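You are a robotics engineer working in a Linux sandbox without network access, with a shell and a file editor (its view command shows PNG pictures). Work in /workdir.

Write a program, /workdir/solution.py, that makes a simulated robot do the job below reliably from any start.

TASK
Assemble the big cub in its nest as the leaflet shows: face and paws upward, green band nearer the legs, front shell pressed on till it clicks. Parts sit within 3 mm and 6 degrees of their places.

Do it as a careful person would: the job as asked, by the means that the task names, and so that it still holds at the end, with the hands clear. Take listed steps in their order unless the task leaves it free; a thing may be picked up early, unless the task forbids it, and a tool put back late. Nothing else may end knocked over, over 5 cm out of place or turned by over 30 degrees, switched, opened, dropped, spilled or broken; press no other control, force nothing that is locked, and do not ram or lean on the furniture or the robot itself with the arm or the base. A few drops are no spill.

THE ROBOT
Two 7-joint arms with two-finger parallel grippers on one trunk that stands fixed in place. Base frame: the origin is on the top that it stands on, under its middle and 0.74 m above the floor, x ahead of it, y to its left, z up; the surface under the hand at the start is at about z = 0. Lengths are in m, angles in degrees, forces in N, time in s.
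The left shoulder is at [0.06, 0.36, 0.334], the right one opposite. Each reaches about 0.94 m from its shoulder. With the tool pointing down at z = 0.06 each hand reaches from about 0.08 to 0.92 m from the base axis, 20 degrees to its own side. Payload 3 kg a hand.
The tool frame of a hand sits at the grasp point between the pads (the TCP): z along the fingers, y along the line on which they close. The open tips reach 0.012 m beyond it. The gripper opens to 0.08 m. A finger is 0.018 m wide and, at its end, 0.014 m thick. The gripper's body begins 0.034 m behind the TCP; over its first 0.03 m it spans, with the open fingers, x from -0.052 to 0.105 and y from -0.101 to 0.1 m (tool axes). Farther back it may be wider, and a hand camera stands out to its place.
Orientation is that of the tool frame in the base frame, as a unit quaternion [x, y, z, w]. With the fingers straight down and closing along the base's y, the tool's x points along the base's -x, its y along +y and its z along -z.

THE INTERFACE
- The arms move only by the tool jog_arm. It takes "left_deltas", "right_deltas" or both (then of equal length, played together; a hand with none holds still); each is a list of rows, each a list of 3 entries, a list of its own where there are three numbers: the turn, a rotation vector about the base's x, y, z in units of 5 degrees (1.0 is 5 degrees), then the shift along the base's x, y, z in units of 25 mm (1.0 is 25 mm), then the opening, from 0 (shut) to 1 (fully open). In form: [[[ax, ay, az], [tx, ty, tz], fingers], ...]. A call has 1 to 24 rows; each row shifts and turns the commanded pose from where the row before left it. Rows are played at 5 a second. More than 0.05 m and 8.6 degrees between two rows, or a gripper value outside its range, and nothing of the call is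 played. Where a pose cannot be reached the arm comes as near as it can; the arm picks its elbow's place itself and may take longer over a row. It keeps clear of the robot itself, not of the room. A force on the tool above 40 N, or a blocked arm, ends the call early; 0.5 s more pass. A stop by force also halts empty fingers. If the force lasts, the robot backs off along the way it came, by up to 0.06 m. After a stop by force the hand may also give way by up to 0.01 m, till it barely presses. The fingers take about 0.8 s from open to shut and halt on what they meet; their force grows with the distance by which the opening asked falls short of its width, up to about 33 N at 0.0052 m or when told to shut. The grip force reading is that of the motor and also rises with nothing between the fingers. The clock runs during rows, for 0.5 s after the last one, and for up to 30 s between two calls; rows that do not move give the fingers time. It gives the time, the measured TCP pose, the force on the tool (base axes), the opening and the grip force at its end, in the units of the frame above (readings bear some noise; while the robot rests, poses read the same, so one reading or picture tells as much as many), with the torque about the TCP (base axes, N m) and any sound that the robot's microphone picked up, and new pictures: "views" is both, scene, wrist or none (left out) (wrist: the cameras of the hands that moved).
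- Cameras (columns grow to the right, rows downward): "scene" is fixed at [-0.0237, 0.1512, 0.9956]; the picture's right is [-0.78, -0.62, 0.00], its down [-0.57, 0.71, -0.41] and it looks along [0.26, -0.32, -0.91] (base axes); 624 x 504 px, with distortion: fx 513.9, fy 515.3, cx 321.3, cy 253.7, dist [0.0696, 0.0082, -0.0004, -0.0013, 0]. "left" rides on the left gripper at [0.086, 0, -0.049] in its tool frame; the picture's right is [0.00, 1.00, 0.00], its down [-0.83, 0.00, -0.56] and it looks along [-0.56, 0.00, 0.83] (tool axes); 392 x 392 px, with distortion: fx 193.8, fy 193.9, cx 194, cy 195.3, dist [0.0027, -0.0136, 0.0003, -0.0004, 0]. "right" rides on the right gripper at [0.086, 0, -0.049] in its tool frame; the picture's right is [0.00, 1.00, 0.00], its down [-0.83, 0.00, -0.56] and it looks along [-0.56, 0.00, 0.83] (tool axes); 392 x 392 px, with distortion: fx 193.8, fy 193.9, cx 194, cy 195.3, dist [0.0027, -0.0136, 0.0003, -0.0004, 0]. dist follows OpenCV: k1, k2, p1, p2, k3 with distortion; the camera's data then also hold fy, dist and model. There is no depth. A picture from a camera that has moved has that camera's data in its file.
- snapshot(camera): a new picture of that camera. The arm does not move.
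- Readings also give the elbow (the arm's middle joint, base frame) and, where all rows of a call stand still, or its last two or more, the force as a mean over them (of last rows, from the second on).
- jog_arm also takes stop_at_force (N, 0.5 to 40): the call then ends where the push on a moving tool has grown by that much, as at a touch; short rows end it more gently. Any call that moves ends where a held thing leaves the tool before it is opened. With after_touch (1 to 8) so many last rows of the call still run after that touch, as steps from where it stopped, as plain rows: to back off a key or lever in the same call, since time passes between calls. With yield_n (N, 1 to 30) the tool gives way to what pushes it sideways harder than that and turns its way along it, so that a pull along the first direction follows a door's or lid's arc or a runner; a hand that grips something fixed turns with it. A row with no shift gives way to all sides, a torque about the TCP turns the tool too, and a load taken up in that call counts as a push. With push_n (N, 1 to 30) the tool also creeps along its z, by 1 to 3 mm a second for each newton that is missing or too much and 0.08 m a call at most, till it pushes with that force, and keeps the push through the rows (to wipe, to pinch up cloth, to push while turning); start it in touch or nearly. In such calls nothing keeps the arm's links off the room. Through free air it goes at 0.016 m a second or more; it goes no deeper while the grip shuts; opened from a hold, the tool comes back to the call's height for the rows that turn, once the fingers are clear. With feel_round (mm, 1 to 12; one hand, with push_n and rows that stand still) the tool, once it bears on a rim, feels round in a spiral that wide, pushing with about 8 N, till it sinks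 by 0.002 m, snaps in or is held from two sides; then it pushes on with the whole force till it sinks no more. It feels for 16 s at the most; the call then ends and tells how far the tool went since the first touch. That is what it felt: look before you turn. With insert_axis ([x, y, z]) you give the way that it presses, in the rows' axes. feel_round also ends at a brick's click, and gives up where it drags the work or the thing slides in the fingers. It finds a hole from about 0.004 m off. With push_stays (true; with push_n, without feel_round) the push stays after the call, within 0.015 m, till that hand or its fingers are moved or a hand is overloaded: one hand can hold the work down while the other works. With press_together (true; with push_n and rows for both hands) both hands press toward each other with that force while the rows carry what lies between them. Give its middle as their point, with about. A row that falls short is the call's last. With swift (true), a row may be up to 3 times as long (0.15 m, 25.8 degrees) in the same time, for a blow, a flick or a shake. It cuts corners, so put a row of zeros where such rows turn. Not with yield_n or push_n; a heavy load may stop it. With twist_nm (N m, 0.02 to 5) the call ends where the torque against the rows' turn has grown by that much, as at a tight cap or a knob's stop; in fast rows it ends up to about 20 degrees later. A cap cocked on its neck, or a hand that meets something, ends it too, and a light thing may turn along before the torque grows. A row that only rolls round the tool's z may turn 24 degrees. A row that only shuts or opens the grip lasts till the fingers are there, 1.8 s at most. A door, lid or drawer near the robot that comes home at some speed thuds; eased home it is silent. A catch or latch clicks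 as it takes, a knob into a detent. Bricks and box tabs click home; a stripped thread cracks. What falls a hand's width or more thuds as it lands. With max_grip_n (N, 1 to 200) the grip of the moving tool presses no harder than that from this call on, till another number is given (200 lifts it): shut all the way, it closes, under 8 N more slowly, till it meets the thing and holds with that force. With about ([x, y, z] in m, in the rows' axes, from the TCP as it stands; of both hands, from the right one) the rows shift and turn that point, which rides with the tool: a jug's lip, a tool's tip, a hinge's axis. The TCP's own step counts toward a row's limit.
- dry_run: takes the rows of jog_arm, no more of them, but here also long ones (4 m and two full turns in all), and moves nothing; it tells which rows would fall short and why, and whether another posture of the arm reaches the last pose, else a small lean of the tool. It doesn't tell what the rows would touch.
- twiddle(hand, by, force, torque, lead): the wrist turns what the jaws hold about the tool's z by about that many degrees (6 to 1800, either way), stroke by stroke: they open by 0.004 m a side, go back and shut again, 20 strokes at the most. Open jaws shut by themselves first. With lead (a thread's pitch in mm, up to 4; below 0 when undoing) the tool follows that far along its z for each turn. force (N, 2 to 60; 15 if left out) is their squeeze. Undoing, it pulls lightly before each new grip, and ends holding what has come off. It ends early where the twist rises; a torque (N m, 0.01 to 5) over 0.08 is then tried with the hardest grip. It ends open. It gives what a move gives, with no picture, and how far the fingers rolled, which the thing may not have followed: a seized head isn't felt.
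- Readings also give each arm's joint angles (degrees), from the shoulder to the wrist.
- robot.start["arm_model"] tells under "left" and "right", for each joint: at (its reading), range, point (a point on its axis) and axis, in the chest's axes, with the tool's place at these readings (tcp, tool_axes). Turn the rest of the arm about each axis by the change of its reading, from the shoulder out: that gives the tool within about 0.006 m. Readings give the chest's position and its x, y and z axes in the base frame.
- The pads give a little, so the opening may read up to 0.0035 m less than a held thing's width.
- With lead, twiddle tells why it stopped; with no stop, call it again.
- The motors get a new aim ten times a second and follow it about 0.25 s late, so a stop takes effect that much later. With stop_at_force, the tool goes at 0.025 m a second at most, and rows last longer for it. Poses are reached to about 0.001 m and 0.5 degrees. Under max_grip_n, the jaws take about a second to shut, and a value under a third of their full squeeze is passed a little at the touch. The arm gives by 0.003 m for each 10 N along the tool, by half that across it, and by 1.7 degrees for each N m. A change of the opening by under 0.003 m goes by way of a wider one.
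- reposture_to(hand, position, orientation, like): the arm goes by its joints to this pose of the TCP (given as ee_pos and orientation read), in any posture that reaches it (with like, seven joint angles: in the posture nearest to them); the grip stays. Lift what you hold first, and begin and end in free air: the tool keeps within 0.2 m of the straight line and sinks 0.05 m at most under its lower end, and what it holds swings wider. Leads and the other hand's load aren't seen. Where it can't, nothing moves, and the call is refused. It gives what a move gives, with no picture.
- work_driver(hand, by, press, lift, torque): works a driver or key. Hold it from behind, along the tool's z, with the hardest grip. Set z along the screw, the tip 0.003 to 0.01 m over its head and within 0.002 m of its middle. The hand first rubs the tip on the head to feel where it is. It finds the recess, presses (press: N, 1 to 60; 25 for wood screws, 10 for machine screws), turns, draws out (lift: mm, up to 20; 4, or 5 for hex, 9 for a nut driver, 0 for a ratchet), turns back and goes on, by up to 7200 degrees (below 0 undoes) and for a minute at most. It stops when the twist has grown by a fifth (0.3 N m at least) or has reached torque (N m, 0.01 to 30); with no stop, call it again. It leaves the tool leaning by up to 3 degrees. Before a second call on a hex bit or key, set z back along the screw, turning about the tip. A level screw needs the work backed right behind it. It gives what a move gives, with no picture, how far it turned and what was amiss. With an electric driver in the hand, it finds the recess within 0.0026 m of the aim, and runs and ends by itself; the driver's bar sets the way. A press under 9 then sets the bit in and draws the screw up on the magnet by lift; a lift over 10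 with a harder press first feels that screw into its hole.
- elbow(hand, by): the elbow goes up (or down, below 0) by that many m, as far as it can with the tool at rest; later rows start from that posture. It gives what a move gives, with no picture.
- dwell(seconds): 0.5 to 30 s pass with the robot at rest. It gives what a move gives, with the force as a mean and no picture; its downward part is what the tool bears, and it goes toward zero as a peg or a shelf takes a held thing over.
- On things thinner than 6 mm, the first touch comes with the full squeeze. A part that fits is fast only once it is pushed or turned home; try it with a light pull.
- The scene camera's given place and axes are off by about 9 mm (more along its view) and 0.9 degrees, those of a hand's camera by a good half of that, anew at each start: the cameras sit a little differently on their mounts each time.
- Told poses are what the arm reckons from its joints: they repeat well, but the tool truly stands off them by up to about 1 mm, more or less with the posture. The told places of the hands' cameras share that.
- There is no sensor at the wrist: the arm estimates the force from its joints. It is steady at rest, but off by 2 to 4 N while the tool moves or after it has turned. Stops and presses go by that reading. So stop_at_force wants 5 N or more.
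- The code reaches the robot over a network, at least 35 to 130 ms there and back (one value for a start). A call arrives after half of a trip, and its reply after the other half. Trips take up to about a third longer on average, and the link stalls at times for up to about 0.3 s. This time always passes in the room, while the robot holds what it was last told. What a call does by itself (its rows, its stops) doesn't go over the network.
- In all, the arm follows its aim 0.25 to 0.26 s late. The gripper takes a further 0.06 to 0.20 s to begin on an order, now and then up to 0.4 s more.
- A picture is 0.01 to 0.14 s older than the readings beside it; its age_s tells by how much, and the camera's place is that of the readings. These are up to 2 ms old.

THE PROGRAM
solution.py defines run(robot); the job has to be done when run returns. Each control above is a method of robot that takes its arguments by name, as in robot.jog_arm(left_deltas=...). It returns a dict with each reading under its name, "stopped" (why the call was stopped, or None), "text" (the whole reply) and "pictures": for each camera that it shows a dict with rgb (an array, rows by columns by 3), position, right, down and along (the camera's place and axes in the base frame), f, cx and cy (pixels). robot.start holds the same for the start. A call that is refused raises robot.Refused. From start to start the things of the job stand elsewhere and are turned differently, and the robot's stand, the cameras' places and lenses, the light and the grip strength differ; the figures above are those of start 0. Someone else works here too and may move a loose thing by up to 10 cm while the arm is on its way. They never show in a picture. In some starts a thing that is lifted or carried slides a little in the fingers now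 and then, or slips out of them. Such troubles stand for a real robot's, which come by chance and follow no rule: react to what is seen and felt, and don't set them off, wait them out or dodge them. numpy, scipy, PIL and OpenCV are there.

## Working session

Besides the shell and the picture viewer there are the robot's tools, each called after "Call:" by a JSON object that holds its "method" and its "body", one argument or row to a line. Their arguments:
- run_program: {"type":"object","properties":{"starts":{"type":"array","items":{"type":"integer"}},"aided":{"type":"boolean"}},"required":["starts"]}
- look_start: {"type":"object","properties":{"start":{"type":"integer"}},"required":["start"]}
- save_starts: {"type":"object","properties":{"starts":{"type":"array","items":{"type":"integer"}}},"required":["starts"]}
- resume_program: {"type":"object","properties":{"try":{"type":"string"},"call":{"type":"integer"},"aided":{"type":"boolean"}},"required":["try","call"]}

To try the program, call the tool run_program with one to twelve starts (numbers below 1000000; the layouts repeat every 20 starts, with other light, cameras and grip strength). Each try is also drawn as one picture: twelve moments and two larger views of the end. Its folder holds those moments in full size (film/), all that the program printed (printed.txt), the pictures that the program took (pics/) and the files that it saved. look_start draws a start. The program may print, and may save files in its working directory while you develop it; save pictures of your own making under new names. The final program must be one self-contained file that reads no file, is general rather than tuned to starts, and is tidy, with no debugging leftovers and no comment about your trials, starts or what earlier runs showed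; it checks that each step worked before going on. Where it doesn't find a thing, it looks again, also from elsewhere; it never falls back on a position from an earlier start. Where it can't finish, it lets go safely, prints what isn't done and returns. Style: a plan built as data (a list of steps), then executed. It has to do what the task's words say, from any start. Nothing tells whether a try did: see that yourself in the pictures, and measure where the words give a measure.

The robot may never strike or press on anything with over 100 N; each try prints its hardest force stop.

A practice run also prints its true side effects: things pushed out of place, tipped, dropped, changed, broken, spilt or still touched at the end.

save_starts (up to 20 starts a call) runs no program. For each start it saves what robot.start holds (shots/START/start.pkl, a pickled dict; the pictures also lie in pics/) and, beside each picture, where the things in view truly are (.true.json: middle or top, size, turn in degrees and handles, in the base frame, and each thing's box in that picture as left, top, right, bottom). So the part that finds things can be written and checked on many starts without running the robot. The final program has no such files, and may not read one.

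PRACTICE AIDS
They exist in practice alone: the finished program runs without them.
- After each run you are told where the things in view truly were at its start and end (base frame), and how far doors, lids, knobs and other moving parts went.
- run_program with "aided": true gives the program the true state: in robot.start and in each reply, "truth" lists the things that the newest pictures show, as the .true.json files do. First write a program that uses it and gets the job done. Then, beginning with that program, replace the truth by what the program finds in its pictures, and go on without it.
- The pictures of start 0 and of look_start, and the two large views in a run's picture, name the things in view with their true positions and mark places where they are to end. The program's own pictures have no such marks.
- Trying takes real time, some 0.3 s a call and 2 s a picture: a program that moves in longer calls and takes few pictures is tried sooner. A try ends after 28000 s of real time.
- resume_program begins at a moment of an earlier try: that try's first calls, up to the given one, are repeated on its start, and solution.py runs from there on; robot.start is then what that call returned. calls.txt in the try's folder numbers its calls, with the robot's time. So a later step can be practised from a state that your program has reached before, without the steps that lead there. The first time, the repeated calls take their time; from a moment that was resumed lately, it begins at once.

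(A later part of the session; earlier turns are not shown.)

View /workdir/runs/016_start10/film.png

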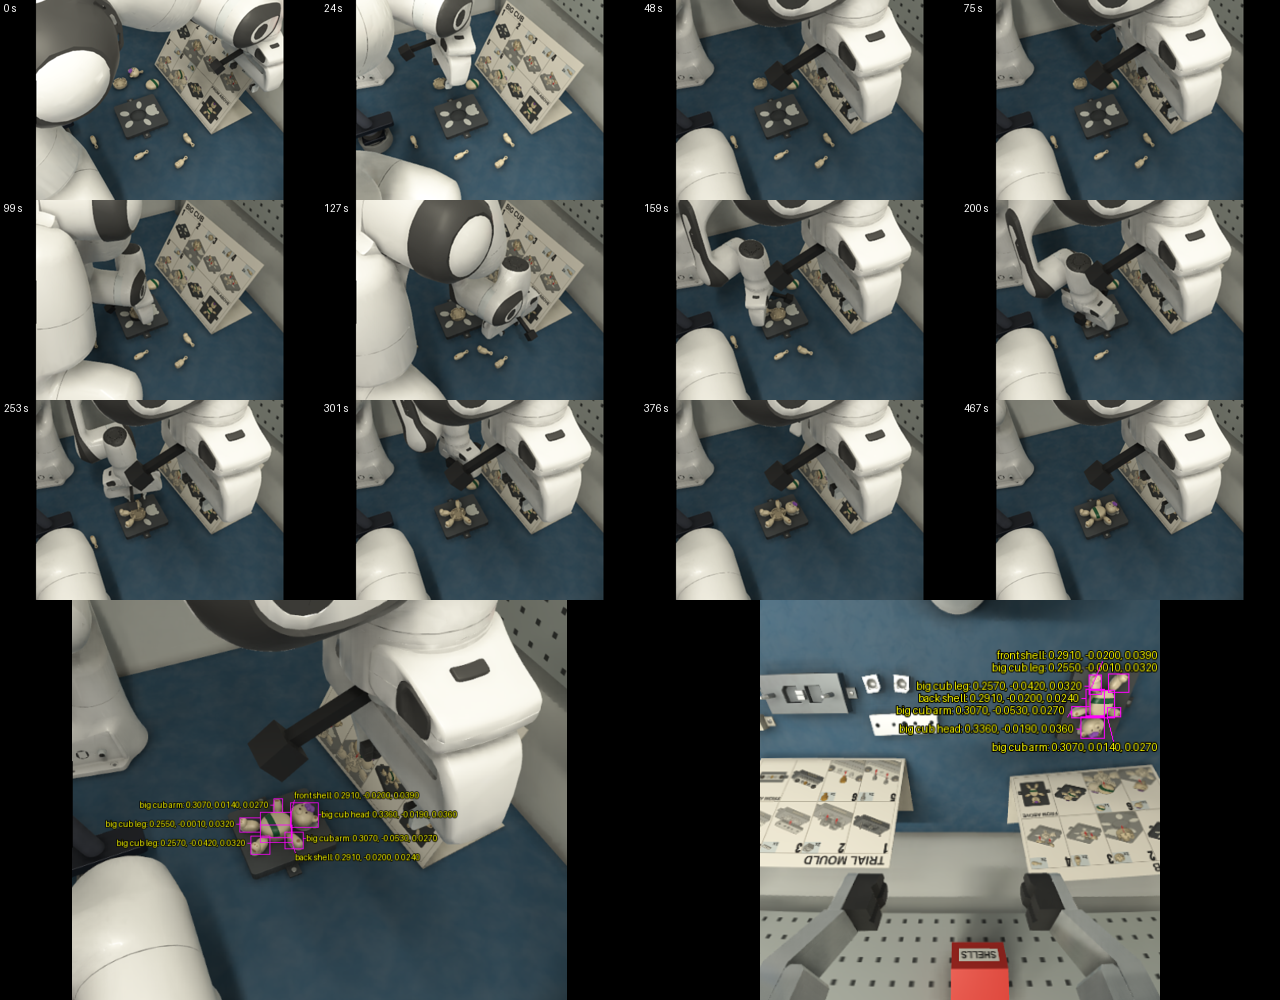

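```bash
cd /workdir/runs/016_start10; grep -E '===|##|final|fit inspect|grasp' out.txt | cut -c1-190 | head -90
```

```text
  64.6 c46 === choose back shell [280.7 165.2   0. ] [ 1.7 -0.1  1.2] ('right', 'back shell', 0, 0, 0) 3 0.0638
  93.6 c60    grasp [-1.8  0.4 24.7] [ 3.8  0.  -0.3]
  96.6 c63    grasp [-1.7  0.4 24.7] [ 4.  -0.  -0.4]
  98.7 c65    grasp [-1.7  0.4 24.7] [ 4.2  0.1 -0.6]
 101.0 c67    grasp [-1.7  0.4 24.6] [ 3.8  0.1 -0.6]
 109.0 c74    grasp [-1.7  0.2 24.7] [ 1.1  0.2 -0.2]
 112.5 c77    fit inspect nest [289.7 -19.7  -0.3] [ 0.1 -0.1 -0. ] moved [-1.2  0.7 -0.3] [-0.1 -0.1 -0. ] m 0.98 seen 631
 112.5 c77    fit inspect back shell [289.4 -19.5   9.8] [ 3.3 -0.1  0. ] moved [-0.3  0.2  0.1] [ 3.2 -0.   0. ] m 0.94 seen 248
 112.5 c77 === choose left leg [ 418.9 -211.6    0. ] [102.7   0.1  -0.5] ('right', 'leg', 0, 0, 0) 2 0.0337
 123.9 c81 ## the leg is not as it was last seen
 126.7 c82 === choose left leg [ 373.8 -243.3   -0.3] [-160.2    0.4   -0.4] ('left', 'leg', 0, 0, 0) 4 0.0337
 151.4 c97    grasp [29.4 -0.1 14. ] [ 0.1  0.4 -0.4]
 156.0 c101    grasp [29.7 -0.  13.9] [ 0.2  0.2 -0.5]
 158.6 c103    grasp [29.8 -0.  13.9] [ 0.2  0.3 -0.6]
 161.1 c105    grasp [29.7 -0.  13.9] [ 0.1  0.4 -0.5]
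 169.3 c112    grasp [29.6 -0.  13.9] [0.5 0.5 0.1]
 172.7 c115    fit inspect nest [289.3 -19.9  -0.3] [ 0.2  0.  -0. ] moved [-1.6  0.6 -0.3] [ 0.  0. -0.] m 0.98 seen 839
 172.7 c115    fit inspect back shell [289.5 -19.5   9.8] [3.3 0.3 0.4] moved [0.5 0.1 0.1] [-0.   0.2  0.5] m 0.96 seen 439
 172.7 c115    fit inspect leg [273.2 -11.5  17.9] [152.5   0.   -0.2] moved [-0.5  0.2  0.2] [-0.9  0.  -0.2] m 0.84 seen 149
 172.7 c115 === choose right leg [ 337.3 -210.8    0.7] [135.8   0.9  -0.3] ('left', 'leg', 0, 0, 0) 1 0.0337
 187.3 c125    grasp [30.2  0.  14.6] [ 0.3  0.2 -0.1]
 191.1 c128    grasp [30.1 -0.  14.7] [ 0.2  0.3 -0.1]
 193.8 c130    grasp [30.1 -0.  14.6] [ 0.2  0.5 -0.1]
 196.6 c132    grasp [30.  -0.  14.7] [ 0.3  0.6 -0.1]
 205.1 c139    grasp [29.9  0.1 14.6] [ 0.4  0.7 -0.2]
 208.5 c142    fit inspect nest [289.5 -21.   -0.3] [ 0.2 -0.1 -0. ] moved [-1.5 -0.6 -0.3] [ 0.  -0.1 -0. ] m 0.98 seen 784
 208.5 c142    fit inspect back shell [289.6 -20.8   9.8] [ 3.4  0.2 -0.2] moved [-0.  -0.2  0.2] [ 0.1  0.3 -0.2] m 0.90 seen 426
 208.5 c142    fit inspect leg [273.4 -12.5  17.7] [152.6  -0.4   0. ] moved [ 0.  -0.1 -0.1] [ 0.1 -0.5  0.3] m 0.87 seen 147
 208.5 c142    fit inspect leg [274.6 -31.4  18.2] [-146.7    0.5    0.1] moved [0.2 0.3 0.5] [-0.1  0.4  0. ] m 0.87 seen 141
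 208.5 c142 === choose left arm [ 264.7 -170.     0.1] [-171.1    0.4    0.7] ('left', 'arm', 0, 0, 0) 1 0.0308
 224.8 c153    grasp [29.6  0.9 14.3] [-2.2 -0.8 -7.6]
 230.0 c157    grasp [29.5  1.  14.4] [-2.4 -0.9 -7.8]
 233.0 c159    grasp [29.5  1.  14.4] [-2.4 -0.8 -7.9]
 236.0 c161    grasp [29.4  1.  14.4] [-2.4 -0.8 -8. ]
 244.9 c168    grasp [29.1  1.1 14.5] [ -1.4  -0.9 -10. ]
 248.7 c171    fit inspect nest [290.7 -19.7  -0.5] [ 0.1 -0.1 -0. ] moved [-0.3  0.7 -0.5] [-0.  -0.1 -0. ] m 0.97 seen 516
 248.7 c171    fit inspect back shell [290.2 -19.6   9.8] [ 4.4 -0.2 -0. ] moved [-0.6 -0.   0.2] [ 1.  -0.2  0. ] m 0.92 seen 414
 248.7 c171    fit inspect leg [274.2 -11.2  17.5] [152.8  -0.6  -0.3] moved [ 0.3  0.2 -0.1] [ 0.3 -0.1 -0.3] m 0.94 seen 224
 248.7 c171    fit inspect leg [275.6 -30.4  17.8] [-146.7   -0.2   -0.1] moved [ 0.3  0.1 -0.3] [ 0.1 -0.6 -0.2] m 0.97 seen 410
 248.7 c171    fit inspect arm [297.9  -5.5  17.6] [74.2 -0.1 -1.7] moved [-0.3  1.   0. ] [ 0.9 -0.1 -1.6] m 0.89 seen 95
 248.7 c171 === choose right arm [115.  -80.6  -0.2] [94.2 -0.3 -0.1] ('left', 'arm', 0, 0, -12) 68 0.0308
 256.2 c174 ## the robot refused reposture_to: it found no way there; nothing moved
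 256.2 c174 === choose right arm [115.  -80.6  -0.2] [94.2 -0.3 -0.1] ('left', 'arm', 0, 0, -25) 62 0.0308
 267.5 c184    grasp [30.4 -2.3 18. ] [ -5.5 -25.1   3.4]
 274.8 c188    grasp [30.5 -2.3 18.1] [ -5.5 -25.1   3.4]
 277.7 c190    grasp [30.6 -2.3 18. ] [ -5.5 -24.9   3.3]
 281.0 c192    grasp [30.6 -2.3 17.8] [ -5.4 -24.5   3.3]
 290.0 c199    grasp [30.6 -1.2 17.1] [ -3.6 -23.6   4.4]
 293.5 c202    fit inspect nest [290.6 -21.4   0.2] [ 0.1  0.  -0.1] moved [-0.3 -1.   0.2] [ 0.   0.  -0.1] m 0.93 seen 463
 293.5 c202    fit inspect back shell [290.4 -21.5  10.3] [2.6 0.1 0.2] moved [ 0.2 -0.3  0. ] [-1.8  0.1  0.3] m 0.85 seen 465
 293.5 c202    fit inspect leg [273.7 -13.   17.4] [150.1  -3.4  -1.8] moved [ 0.3  0.3 -0.7] [-2.8 -2.8 -1.6] m 0.86 seen 125
 293.5 c202    fit inspect leg [275.5 -32.1  18. ] [-146.6   -0.7    0.8] moved [-0.  -0.  -0.5] [ 0.1 -0.4  0.8] m 0.77 seen 159
 293.5 c202    fit inspect arm [298.4  -7.7  18. ] [76.2 -0.7  0.2] moved [-0.3 -0.6 -0.2] [ 1.9 -0.7  1.8] m 0.95 seen 269
 293.5 c202    fit inspect arm [300.1 -34.1  18.3] [-68.8  -0.    0.4] moved [ 0.  -0.1  0.1] [-3.2  0.   0.4] m 0.80 seen 81
 293.5 c202 === choose head [386.9 196.2  -0.6] [172.5  -0.3  -0.1] ('left', 'head', 0, 0, 0) 3 0.061200000000000004
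 314.4 c213    grasp [34.9 -0.  19.1] [-0.3 -0.2 -0.1]
 322.4 c217    grasp [35.  -0.  19.1] [-0.3 -0.5 -0.2]
 325.5 c219    grasp [35.1 -0.  19. ] [-0.4 -0.7 -0.3]
 328.2 c221    grasp [35.2 -0.  19. ] [-0.4 -0.5 -0.4]
 337.1 c228    grasp [34.5  0.2 19.3] [-0.4  0.7 -0.3]
 340.7 c231    fit inspect nest [291.1 -20.4  -0.2] [ 0.1  0.  -0. ] moved [ 0.2  0.1 -0.2] [-0.1  0.  -0. ] m 0.86 seen 173
 340.7 c231    fit inspect back shell [291.8 -20.5  10. ] [ 1.2 -0.4 -0. ] moved [ 1.  -0.1  0.2] [-1.3 -0.5 -0. ] m 0.88 seen 355
 340.7 c231    fit inspect leg [275.1 -11.5  17.2] [153.6  -2.2  -0.1] moved [-0.5 -0.9  0.2] [3.6 1.2 2. ] m 0.92 seen 182
 340.7 c231    fit inspect leg [276.  -30.7  18.1] [-147.3   -1.4   -1.6] moved [-0.1 -0.3  0.5] [-0.7 -0.7 -2.3] m 0.92 seen 143
 340.7 c231    fit inspect arm [300.   -6.9  17.4] [77.6 -0.7  0.3] moved [-0.  -1.1 -0.2] [1.5 0.1 0. ] m 0.93 seen 203
 340.7 c231 ## the left arm is off its seat
 370.9 c249 === choose left arm [299.2  -7.4  17.9] [76.4 -0.2 -0.1] ('right', 'arm', 0, 0, 0) 2 0.0308
 392.5 c263    grasp [30.3  0.2 15.7] [ 0.5  0.8 -0.8]
 394.7 c266    grasp [30.4  0.2 15.7] [ 0.4  0.7 -0.8]
 398.0 c268    grasp [30.5  0.1 15.7] [ 0.4  0.6 -0.8]
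 401.3 c270    grasp [30.5  0.1 15.7] [ 0.4  0.6 -0.8]
 410.5 c277    grasp [30.5  0.1 15.6] [ 0.8  0.7 -0.7]
 413.9 c280    fit inspect nest [289.8 -18.8  -0.4] [-0.3  0.3 -0.1] moved [-1.2  1.6 -0.4] [-0.4  0.3 -0.1] m 0.89 seen 305
 413.9 c280    fit inspect back shell [290.3 -19.1   9.7] [ 1.4 -0.1  0.1] moved [-0.3 -0.1  0. ] [ 0.5 -0.4  0.2] m 0.90 seen 399
 413.9 c280    fit inspect leg [273.7 -10.2  17.1] [153.3  -0.9  -0.3] moved [ 0.1  0.4 -0. ] [ 0.1  1.5 -0.4] m 0.94 seen 216
 413.9 c280    fit inspect leg [274.6 -29.4  17.6] [-146.4   -0.5   -0.3] moved [ 0.2  0.3 -0.4] [1.4 1.1 1.4] m 0.93 seen 312
 413.9 c280    fit inspect arm [299.3 -32.2  17.3] [-69.   -0.3  -0.2] moved [ 0.6 -0.2 -0.4] [ 0.3 -0.3 -0.3] m 0.86 seen 267
 413.9 c280    fit inspect head [309.4 -18.7  17.2] [ 2.2 -0.  -0. ] moved [ 0.8 -0.6 -0.3] [ 0.1 -0.3  0. ] m 0.85 seen 308
 413.9 c280    fit inspect arm [298.9  -5.3  17.7] [70.7  0.4 -0.3] moved [-0.1  0.5  0.1] [-0.2  0.2 -0.6] m 0.83 seen 99
 413.9 c280 === choose front shell [403.  112.1   0.2] [-167.8   -0.    -1. ] ('right', 'front shell', 0, 180, 0) 1 0.0637
 430.8 c290    grasp [-3.4 -0.1 14.7] [-179.7    0.6    0.3]
 437.6 c294    grasp [-3.3 -0.1 14.7] [-179.8    0.3    0.3]
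 440.9 c296    grasp [-3.4 -0.1 14.6] [-179.8    0.2    0.3]
 444.2 c298    grasp [-3.4 -0.1 14.7] [-179.8    0.3    0.3]
 455.7 c307    grasp [-4.4  0.3 14.2] [-180.     0.2    0.6]
 459.9 c310    fit inspect nest [289.3 -19.9  -0.4] [ 0.  0. -0.] moved [-1.7  0.5 -0.4] [-0.1  0.  -0. ] m 0.92 seen 134
 459.9 c310    fit inspect back shell [290.2 -19.6   9.6] [ 1.3  0.2 -0.2] moved [ 0.5  0.6 -0. ] [-0.4  0.1 -0.1] m 0.70 seen 51
 459.9 c310    fit inspect leg [273.1 -11.2  17.1] [152.7  -1.1  -0.1] moved [ 0.  -0.2  0.2] [-0.9 -0.4  0.3] m 0.88 seen 84
 459.9 c310    fit inspect leg [274.2 -30.3  17.5] [-146.6   -1.    -0.4] moved [-0.3 -0.2  0. ] [-0.6 -0.8 -0.2] m 0.90 seen 86
 459.9 c310    fit inspect arm [299.1 -33.3  17.4] [-68.7  -0.9  -0.7] moved [0.1 0.2 0.1] [-0.  -0.6 -0.8] m 0.92 seen 112
```

```bash
cd /workdir && ls dev runs && wc -l dev/*.py && cat dev/mkd.sh && cat dev/geo.py dev/kin.py
```

```text
dev:
H6.npy
H6.pkl
base.py
bot1.py
dbg.py
e1.py
e10.py
e11.py
e12.py
e2.py
e3.py
e4.py
e5.py
e6.py
e7.py
e8.py
e9.py
f3.py
find.py
fit.json
fit2.py
fitshape.py
geo.py
hands.py
job.py
kin.py
m1.py
m2.py
m3.py
m4.py
mk.sh
mkd.sh
obs.pkl
off.py
room.py
see.py
see0.py
shapes.py
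shapes0.py
sheet.py
t1.py
t2.py
t3.py
t4.py
truth.pkl
vis.py

runs:
002_start0
003_start6
004_start6
005_start15
006_start6
007_start6
008_start6
009_start6
010_start6
011_start6
012_start6
013_start6
014_start0
014_start1
014_start2
014_start3
014_start4
014_start5
014_start6
014_start7
014_start8
014_start9
015_start10
015_start11
015_start12
015_start13
015_start15
015_start16
015_start17
015_start18
016_start10
    44 dev/base.py
    46 dev/bot1.py
    48 dev/dbg.py
    20 dev/e1.py
    46 dev/e10.py
    10 dev/e11.py
    15 dev/e12.py
    19 dev/e2.py
    32 dev/e3.py
    29 dev/e4.py
    15 dev/e5.py
    31 dev/e6.py
    37 dev/e7.py
    19 dev/e8.py
    36 dev/e9.py
    21 dev/f3.py
   169 dev/find.py
    48 dev/fit2.py
    66 dev/fitshape.py
   281 dev/geo.py
   213 dev/hands.py
   375 dev/job.py
   121 dev/kin.py
    22 dev/m1.py
    56 dev/m2.py
    18 dev/m3.py
    21 dev/m4.py
    26 dev/off.py
    91 dev/room.py
    70 dev/see.py
    33 dev/see0.py
   124 dev/shapes.py
    66 dev/shapes0.py
    14 dev/sheet.py
    18 dev/t1.py
     9 dev/t2.py
    15 dev/t3.py
    12 dev/t4.py
    28 dev/vis.py
  2364 total
#!/bin/bash
/workdir/dev/mk.sh geo.py kin.py shapes.py room.py hands.py see.py find.py job.py "$@"; cd /workdir; python3 -c "import solution"
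import collections
import contextlib
import copy
import itertools

import cv2
import numpy as np
from scipy import ndimage
from scipy.sparse.csgraph import dijkstra
from scipy.spatial import cKDTree
from scipy.spatial.transform import Rotation

MM = 0.001


# ---------------------------------------------------------------- poses (4 x 4 matrices)

def pose(rot=None, pos=(0, 0, 0)):
    m = np.eye(4)
    if rot is not None:
        m[:3, :3] = rot
    m[:3, 3] = pos
    return m


def turn(axis, degrees):
    return pose(Rotation.from_euler(axis, degrees, degrees=True).as_matrix())


def shift(x=0.0, y=0.0, z=0.0):
    return pose(pos=(x, y, z))


def flat(x, y, yaw, z=0.0):
    return shift(x, y, z) @ turn("z", yaw)


def twist(v):
    """The pose given by a shift (m) and a rotation vector (rad)."""
    return pose(Rotation.from_rotvec(v[3:6]).as_matrix(), v[:3])


def untwist(m):
    return np.r_[m[:3, 3], Rotation.from_matrix(m[:3, :3]).as_rotvec()]


def carried(m):
    """The matrix that carries a twist from the frame m into the frame that m is given in."""
    out = np.zeros((6, 6))
    out[:3, :3] = out[3:, 3:] = m[:3, :3]
    out[:3, 3:] = np.cross(m[:3, 3], m[:3, :3].T).T
    return out


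def inv(m):
    return pose(m[:3, :3].T, -m[:3, :3].T @ m[:3, 3])


def apply(m, points):
    """Points moved by a pose, or by each of many."""
    return np.asarray(points) @ m[:3, :3].T + m[:3, 3] if m.ndim == 2 else \
        points @ np.swapaxes(m[:, :3, :3], 1, 2) + m[:, None, :3, 3]


def yaw_of(m):
    return np.degrees(np.arctan2(m[1, 0], m[0, 0]))


def level(m, z=0.0):
    return flat(m[0, 3], m[1, 3], yaw_of(m), z)


def tilt_of(m):
    return np.degrees(np.arccos(np.clip(m[2, 2], -1, 1)))


def angle_of(m):
    return np.degrees(np.linalg.norm(untwist(m)[3:]))


def wrap(degrees):
    return (degrees + 180) % 360 - 180


# ---------------------------------------------------------------- shapes (given in mm)

TABLE, CREAM, RIM, BORE, TAN, BROWN, GREEN, PURPLE, PLATE, MARK, PAD, OTHER = range(12)
COLOURS = np.array([(54, 75, 92), (190, 178, 142), (225, 212, 172), (55, 52, 40), (160, 122, 80), (55, 40, 34),
                    (32, 98, 55), (120, 60, 165), (62, 64, 62), (185, 190, 180), (35, 35, 35), (0, 0, 0)], float)


def loft(rings, paint):
    """A surface through closed rings of points; paint is one colour, or one for each strip."""
    rings = np.asarray(rings, float)
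    n, m = rings.shape[:2]
    i, j = np.mgrid[:n - 1, :m]
    a, b = i * m + j, i * m + (j + 1) % m
    faces = np.concatenate([np.stack([a, b, b + m], -1), np.stack([a, b + m, a + m], -1)]).reshape(-1, 3)
    paint = np.asarray(paint)
    paint = np.broadcast_to(paint[:, None] if paint.ndim == 1 else paint, (n - 1, m))
    return rings.reshape(-1, 3), faces, np.tile(paint.ravel(), 2)


def oval(x, y, z, a, b=None, yaw=0.0, n=24):
    t = np.linspace(0, 2 * np.pi, n, endpoint=False)
    return apply(flat(x, y, yaw, z), np.c_[a * np.cos(t), (a if b is None else b) * np.sin(t), 0 * t])


def onto_blob(points, x, y, z, a, b, c, along=2.0, across=2.0):
    """Points moved towards or away from the middle of a superellipsoid till they lie on it."""
    d = points - (x, y, z)
    q = np.abs(d / (a, b, c)) + 1e-9
    size = (q[..., 0] ** along + (q[..., 1] ** across + q[..., 2] ** across) ** (along / across)) ** (1 / along)
    return d / size[..., None] + (x, y, z)


def blob(spec, paint=CREAM, n=14):
    u, t = np.meshgrid(np.linspace(0, np.pi, n + 1), np.linspace(0, 2 * np.pi, 2 * n, endpoint=False), indexing="ij")
    ball = np.stack([np.cos(u), np.sin(u) * np.cos(t), np.sin(u) * np.sin(t)], -1)
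    return loft(onto_blob(ball * spec[3:6] + spec[:3], *spec), paint)


def spot(spec, x, y, z, a, b, paint, lean=0.0):
    """A patch of colour on a blob, round the point (x, y, z)."""
    discs = [apply(shift(x, y, z) @ turn("y", lean), oval(0, 0, 0, a * k, b * k, n=16)) for k in (0, 0.5, 1)]
    skin = np.array(spec, float)
    skin[3:6] += 0.15
    return loft(onto_blob(np.array(discs), *skin), paint)


def box(x0, x1, y0, y1, z0, z1, paint):
    corners = np.array([(x0, y0), (x1, y0), (x1, y1), (x0, y1)], float)
    middle = np.tile(corners.mean(0), (4, 1))
    return loft([np.c_[c, [z] * 4] for c, z in ((middle, z0), (corners, z0), (corners, z1), (middle, z1))], paint)


def thinned(points, cell):
    """In each cell of a grid, the point that lies farthest out."""
    points = points[np.argsort(-np.linalg.norm(points - points.mean(0), axis=1))]
    return points[np.unique(np.floor(points / cell), axis=0, return_index=True)[1]]


class Shape:
    def __init__(self, pieces):
        first = np.cumsum([0] + [len(p[0]) for p in pieces])
        self.points = np.concatenate([p[0] for p in pieces]) * MM
        self.faces = np.concatenate([p[1] + k for p, k in zip(pieces, first)])
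        self.paint = np.concatenate([p[2] for p in pieces])
        self.middle = (self.points.min(0) + self.points.max(0)) / 2
        skin = np.concatenate([self.points, self.points[self.faces].mean(1)])
        self.cloud, self.sketch = thinned(skin, 3 * MM), thinned(skin, 9 * MM)


# ---------------------------------------------------------------- pictures

class Picture:
    """An undistorted picture, with its camera's told pose."""

    def __init__(self, data):
        self.focal = np.array([data["f"], data.get("fy", data["f"])])
        self.centre = np.array([data["cx"], data["cy"]])
        k = np.array([[self.focal[0], 0, self.centre[0]], [0, self.focal[1], self.centre[1]], [0, 0, 1]])
        self.size = np.array(data["rgb"].shape[1::-1])
        maps = cv2.initUndistortRectifyMap(k, np.array(data.get("dist", [0] * 5), float), None, k,
                                           tuple(self.size), cv2.CV_32FC1)
        self.rgb = cv2.remap(np.asarray(data["rgb"], np.float32), *maps, cv2.INTER_CUBIC,
                             borderMode=cv2.BORDER_REPLICATE)
        axes = np.stack([data["right"], data["down"], data["along"]], 1)
        self.told = pose(Rotation.from_matrix(axes).as_matrix(), data["position"])

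    def project(self, points):
        return points[..., :2] / np.maximum(points[..., 2:], 1e-3) * self.focal + self.centre

    def rays(self, pixels):
        flat_ = (np.asarray(pixels, float) - self.centre) / self.focal
        return np.concatenate([flat_, np.ones(flat_.shape[:-1] + (1,))], -1)

    def sample(self, pixels):
        p = pixels.astype(np.float32)
        return cv2.remap(self.rgb, p[..., 0], p[..., 1], cv2.INTER_CUBIC, borderMode=cv2.BORDER_REPLICATE)

    def window(self, points, margin):
        pixels = self.project(points)
        low = np.clip(np.floor(pixels.min(0) - margin), 0, self.size - 2)
        return low, np.clip(np.ceil(pixels.max(0) + margin), low + 1, self.size - 1)


class Drawing:
    """Shapes as a picture's camera sees them; items are (shape, its pose in the camera's frame)."""

    def __init__(self, picture, items, window, scale):
        self.picture, self.scale, self.origin = picture, scale, window[0]
        width, height = ((window[1] - window[0]) * scale).astype(int) + 1
        corners = np.concatenate([apply(m, s.points)[s.faces] for s, m in items])
        owner = np.concatenate([np.full(len(s.faces), i) for i, (s, _) in enumerate(items)] + [[-1]])
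        paint = np.concatenate([s.paint for s, _ in items] + [[TABLE]])
        normal = np.cross(corners[:, 1] - corners[:, 0], corners[:, 2] - corners[:, 0])
        offset = (normal * corners[:, 0]).sum(1)
        flat_ = (picture.project(corners) - self.origin) * scale
        top = np.clip(np.ceil(flat_[..., 1].min(1)), 0, height).astype(int)
        rows = np.clip(np.ceil(flat_[..., 1].max(1)), 0, height).astype(int) - top
        rows[(corners[..., 2].min(1) < 0.005) | (np.abs(offset) < 1e-16)] = 0
        rows[(flat_[..., 0].max(1) < 0) | (flat_[..., 0].min(1) > width)] = 0
        face, y = spread(top, rows)
        a, b = flat_[face], flat_[face][:, [1, 2, 0]]
        with np.errstate(all="ignore"):
            x = a[..., 0] + (y[:, None] - a[..., 1]) * (b[..., 0] - a[..., 0]) / (b[..., 1] - a[..., 1])
        crosses = (a[..., 1] <= y[:, None]) != (b[..., 1] <= y[:, None])
        left = np.clip(np.ceil(np.where(crosses, x, np.inf).min(1)), 0, width).astype(int)
        right = np.clip(np.ceil(np.where(crosses, x, -np.inf).max(1)), 0, width).astype(int)
        plane = normal[face] / offset[face, None]
        at_zero = (plane * picture.rays(np.c_[0 * y, y] / scale + self.origin)).sum(1)
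        span, x = spread(left, np.maximum(right - left, 0))
        nearness = at_zero[span] + x * (plane[:, 0] / (scale * picture.focal[0]))[span]
        key = np.zeros(width * height, np.int64)
        np.maximum.at(key, y[span] * width + x, (np.clip(nearness * 1e6, 1, 1e9).astype(np.int64) << 20) + face[span])
        key = key.reshape(height, width)
        self.face = np.where(key > 0, key & 0xFFFFF, -1)
        self.depth = 1e6 / np.maximum(key >> 20, 1)
        self.owner, self.paint = owner[self.face], paint[self.face]

    def pixels(self, x, y):
        return np.stack([x, y], -1) / self.scale + self.origin

    def outline(self, wanted, clear=2.0):
        """Points where a colour of a wanted item ends: place, normal in the picture, colours and item."""
        label = self.paint
        found = []
        for dy, dx in ((0, 1), (1, 0)):
            y, x = np.nonzero(label[dy:, dx:] != label[:label.shape[0] - dy, :label.shape[1] - dx])
            keep = (x if dy else y) % self.scale == 0
            y, x = y[keep], x[keep]
            swap = self.depth[y + dy, x + dx] < self.depth[y, x]
            found.append(np.c_[x + dx * swap, y + dy * swap, x + dx * ~swap, y + dy * ~swap])
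        x, y, ox, oy = np.concatenate(found).T
        reach = int(np.ceil(clear * self.scale)) + 2
        keep = np.isin(self.owner[y, x], wanted) & (np.minimum(x, y) > reach)
        keep &= (x < label.shape[1] - reach - 1) & (y < label.shape[0] - reach - 1)
        x, y, ox, oy = x[keep], y[keep], ox[keep], oy[keep]
        inner, outer = label[y, x], label[oy, ox]
        dy, dx = np.mgrid[-self.scale - 1:self.scale + 2, -self.scale - 1:self.scale + 2].reshape(2, -1)
        weight = np.exp(-(dx * dx + dy * dy) / self.scale ** 2)
        normal = sum((same * weight) @ np.c_[dx, dy] for same in (
            label[oy[:, None] + dy, ox[:, None] + dx] == outer[:, None],
            -1.0 * (label[y[:, None] + dy, x[:, None] + dx] == inner[:, None])))
        normal /= np.linalg.norm(normal, axis=1, keepdims=True) + 1e-9
        keep = (inner != OTHER) & (outer != OTHER) & (np.abs((normal * np.c_[ox - x, oy - y]).sum(1)) > 0.65)
        for side, own in ((-1, inner), (1, outer)):
            for far in (0.5, 1.0):
                step = np.rint(normal * side * far * clear * self.scale).astype(int)
                seen = label[y + step[:, 1], x + step[:, 0]]
                keep &= (seen == own) | (np.isin(seen, (CREAM, RIM)) & np.isin(own, (CREAM, RIM)) & (
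                    ~np.isin(inner + outer - own, (CREAM, RIM))))
        place = self.picture.rays(self.pixels((x + ox) / 2, (y + oy) / 2)) * self.depth[y, x, None]
        return dict(place=place[keep], normal=normal[keep], inner=inner[keep], outer=outer[keep],
                    owner=self.owner[y, x][keep], face=self.face[y, x][keep])


def spread(first, count):
    """For runs of whole numbers: each member's run, and the member."""
    run = np.repeat(np.arange(len(count)), count)
    return run, np.arange(len(run)) + (first - (np.cumsum(count) - count))[run]


def find_edges(picture, pixels, normal, inner, outer, reach):
    """How far along each normal the picture changes from the inner colour to the outer, and how strongly."""
    step = 0.25
    u = np.arange(-reach - 2, reach + 2 + step / 2, step)
    contrast = COLOURS[inner] - COLOURS[outer]
    contrast /= np.linalg.norm(contrast, axis=1, keepdims=True)
    along = normal[:, ::-1] * (1, -1)
    line = pixels[:, None] + u[:, None] * normal[:, None]
    colours = sum(picture.sample(line + k * along[:, None]) for k in (-0.7, 0, 0.7)) / 3
    slope = -ndimage.gaussian_filter1d((colours * contrast[:, None]).sum(2), 0.5 / step, 1, order=1) / step
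    peaks = np.zeros_like(slope)
    peaks[:, 1:-1] = np.where((slope[:, 1:-1] >= slope[:, :-2]) & (slope[:, 1:-1] > slope[:, 2:]), slope[:, 1:-1], 0)
    score = np.sqrt(np.maximum(peaks, 0)) * np.exp(-0.5 * (u / reach) ** 2) * (np.abs(u) <= reach)
    best, rows = np.clip(score.argmax(1), 1, len(u) - 2), np.arange(len(pixels))
    before, at, after = (slope[rows, best + k] for k in (-1, 0, 1))
    fraction = np.clip(0.5 * (before - after) / np.minimum(before - 2 * at + after, -1e-6), -0.5, 0.5)
    return u[best] + fraction * step, np.where(score.max(1) > 0, at, 0)
from geo import *


# ---------------------------------------------------------------- the arms and the room

DOWN = turn("y", 180)  # fingers straight down, the hand's camera towards the robot
MOUNT = pose(Rotation.from_matrix([[0, -0.82706, -0.56213], [1, 0, 0], [0, -0.56213, 0.82706]]).as_matrix(),
             (0.086, 0, -0.0488))  # a hand's camera in its tool frame, as told
FULL_OPENING = 0.08
TIP = 0.012  # how far the fingertips reach beyond the TCP

# Balls (x, y, z, radius) that cover the hand, in the tool frame, and one finger, from its pad's face.
HAND_BALLS = np.array([(0, y, z, 0.024) for y in np.linspace(-0.078, 0.078, 7) for z in (-0.057, -0.08)]
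                      + [(0.087, 0, -0.053, 0.02), (0.05, 0, -0.08, 0.016), (-0.033, 0, -0.065, 0.024),
                         (0, 0, -0.13, 0.048), (-0.06, 0, -0.122, 0.032)])
FINGER_BALLS = np.array([(x, y, z, 0.0045) for x in (-0.0048, 0.0048) for y in (0.004, 0.010) for z in (0.0078, 0)]
                        + [(0, 0.012, -0.011, 0.011), (0, 0.017, -0.026, 0.012)])


def box_gap(points, low, high):
    """Signed distance of points from an upright box."""
    d = np.maximum(np.asarray(low) - points, points - high)
    return np.linalg.norm(np.maximum(d, 0), axis=-1) + np.minimum(d.max(-1), 0)


def post_gap(points, radius, top):
    """Signed distance of points from a cylinder that stands on the origin."""
    side, above = np.hypot(points[..., 0], points[..., 1]) - radius, points[..., 2] - top
    return np.hypot(np.maximum(side, 0), np.maximum(above, 0)) + np.minimum(np.maximum(side, above), 0)


def mast_gap(points):
    return np.minimum.reduce([post_gap(points, 0.05, 0.07), post_gap(points, 0.02, 2.0),
                              box_gap(points, (-0.09, -0.028, 0.07), (0.06, 0.028, 0.11))])


def ball_gaps(a, ra, b, rb):
    """The least gap between two sets of balls, for each leading index."""
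    d = (a * a).sum(-1)[..., :, None] + (b * b).sum(-1)[..., None, :] - 2 * a @ np.swapaxes(b, -1, -2)
    return (np.sqrt(np.maximum(d, 0)) - ra[:, None] - rb).min((-1, -2))


class Linkage:
    """One arm's kinematics. Postures are arrays of seven joint angles in degrees, many at a time."""

    def __init__(self, start, side):
        model = start["arm_model"][side]
        chest = pose(np.array(start["chest axes"]).T, start["chest position"])
        self.at, self.limits = np.array(model["at"]), np.array(model["range"]) + (3, -3)
        self.pivots, self.axes = apply(chest, model["point"]), np.array(model["axis"]) @ chest[:3, :3].T
        self.axes /= np.linalg.norm(self.axes, axis=1, keepdims=True)
        self.tool_at = pose(Rotation.from_quat(start[side + "_orientation"]).as_matrix(), start[side + "_ee_pos"])
        self.cross = np.cross(np.eye(3), self.axes[:, None])
        shoulder, upper, elbow, wrist, flange = self.pivots[[0, 2, 3, 4, 6]]
        across, up = self.axes[[1, 3, 5]], np.array([0, 0, 1.0])
        fore = self.axes[4] * np.sign(self.axes[4] @ (wrist - elbow))
        foot = shoulder * (1, 1, 0)
        balls = [(0, foot + d, r) for d, r in (((0, 0, 0.04), 0.076), ((-0.05, 0, 0.02), 0.088),
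                                                ((-0.09, 0, 0.02), 0.07), ((0, 0, 0.12), 0.064))]
        balls += [(1, shoulder - up * d, 0.06) for d in (0.14, 0.07)]
        balls += [(1, shoulder + across[0] * d, 0.06) for d in (-0.07, 0, 0.07)]
        balls += [(2, shoulder + (upper - shoulder) * k, 0.06) for k in (0.25, 0.45, 0.65)]
        balls += [(3, (shoulder + 5 * upper + 6 * elbow) / 12, 0.06)]
        balls += [(3, elbow + across[1] * d, 0.058) for d in (-0.055, 0, 0.055)]
        balls += [(5, wrist - fore * d + across[2] * e, r) for d, e, r in (
            (0.31, 0, 0.06), (0.24, 0, 0.058), (0.18, 0.045, 0.048), (0.12, 0.08, 0.036), (0.06, 0.09, 0.038),
            (0, 0.078, 0.052), (0, 0.01, 0.054))]
        balls += [(6, flange - self.tool_at[:3, 2] * d, 0.048) for d in (0.09, 0.14)]
        balls += [(7, apply(self.tool_at, b[:3]), b[3]) for b in HAND_BALLS]
        self.link, self.balls, self.radii = (np.array(v) for v in zip(*balls))

    def frames(self, postures):
        """How each link has moved from its place at the start."""
        a = np.radians(np.atleast_2d(postures) - self.at)[..., None, None]
        steps = np.tile(np.eye(4), (len(a), 7, 1, 1))
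        steps[..., :3, :3] += np.sin(a) * self.cross + (1 - np.cos(a)) * (self.cross @ self.cross)
        steps[..., :3, 3] = self.pivots - (steps[..., :3, :3] @ self.pivots[..., None])[..., 0]
        out = np.tile(np.eye(4), (len(a), 8, 1, 1))
        for i in range(7):
            out[:, i + 1] = out[:, i] @ steps[:, i]
        return out

    def tool(self, postures):
        return self.frames(postures)[:, 7] @ self.tool_at

    def body(self, postures):
        """The tool's poses and the centres of the balls that cover the arm."""
        frames = self.frames(postures)
        own = frames[:, self.link]
        return frames[:, 7] @ self.tool_at, (own[..., :3, :3] @ self.balls[..., None])[..., 0] + own[..., :3, 3]

    def solve(self, targets, seeds, rounds=30):
        """From each seed a posture that reaches its target, and whether it does."""
        q = np.clip(np.atleast_2d(seeds), *self.limits.T).astype(float)
        for _ in range(rounds + 1):
            frames = self.frames(q)
            tool = frames[:, 7] @ self.tool_at
            spin = Rotation.from_matrix(targets[..., :3, :3] @ np.swapaxes(tool[:, :3, :3], 1, 2)).as_rotvec()
            error = np.c_[targets[..., :3, 3] - tool[:, :3, 3], 0.3 * spin]
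            reached = np.linalg.norm(error, axis=1) < 5e-4
            if reached.all():
                break
            axes = (frames[:, :7, :3, :3] @ self.axes[..., None])[..., 0]
            pivots = (frames[:, :7, :3, :3] @ self.pivots[..., None])[..., 0] + frames[:, :7, :3, 3]
            jac = np.concatenate([np.cross(axes, tool[:, None, :3, 3] - pivots), 0.3 * axes], 2)
            for _ in range(2):
                step = (jac @ np.linalg.solve(np.swapaxes(jac, 1, 2) @ jac + 2e-4 * np.eye(6), error[..., None]))[..., 0]
                jac[((q <= self.limits[:, 0]) & (step < 0)) | ((q >= self.limits[:, 1]) & (step > 0))] = 0
            step *= np.minimum(1, 0.5 / (np.abs(step).max(1, keepdims=True) + 1e-9))
            q = np.clip(q + np.degrees(step) * ~reached[:, None], *self.limits.T)
        return q, reached

    def own_gap(self, balls, other_balls, other_radii):
        """How clear postures are of the arm's own root, of the mast and of the other arm."""
        root, far, moving = self.link <= 2, self.link >= 6, self.link >= 2
        wrist = (self.link == 5) & (np.linalg.norm(self.balls - self.pivots[4], axis=1) < 0.13)
        far = far | wrist
        return np.minimum.reduce([
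            ball_gaps(balls[:, far], self.radii[far], balls[:, root], self.radii[root]),
            ball_gaps(balls[:, moving], self.radii[moving], other_balls, other_radii),
            (mast_gap(balls[:, moving]) - self.radii[moving]).min(1)])
```

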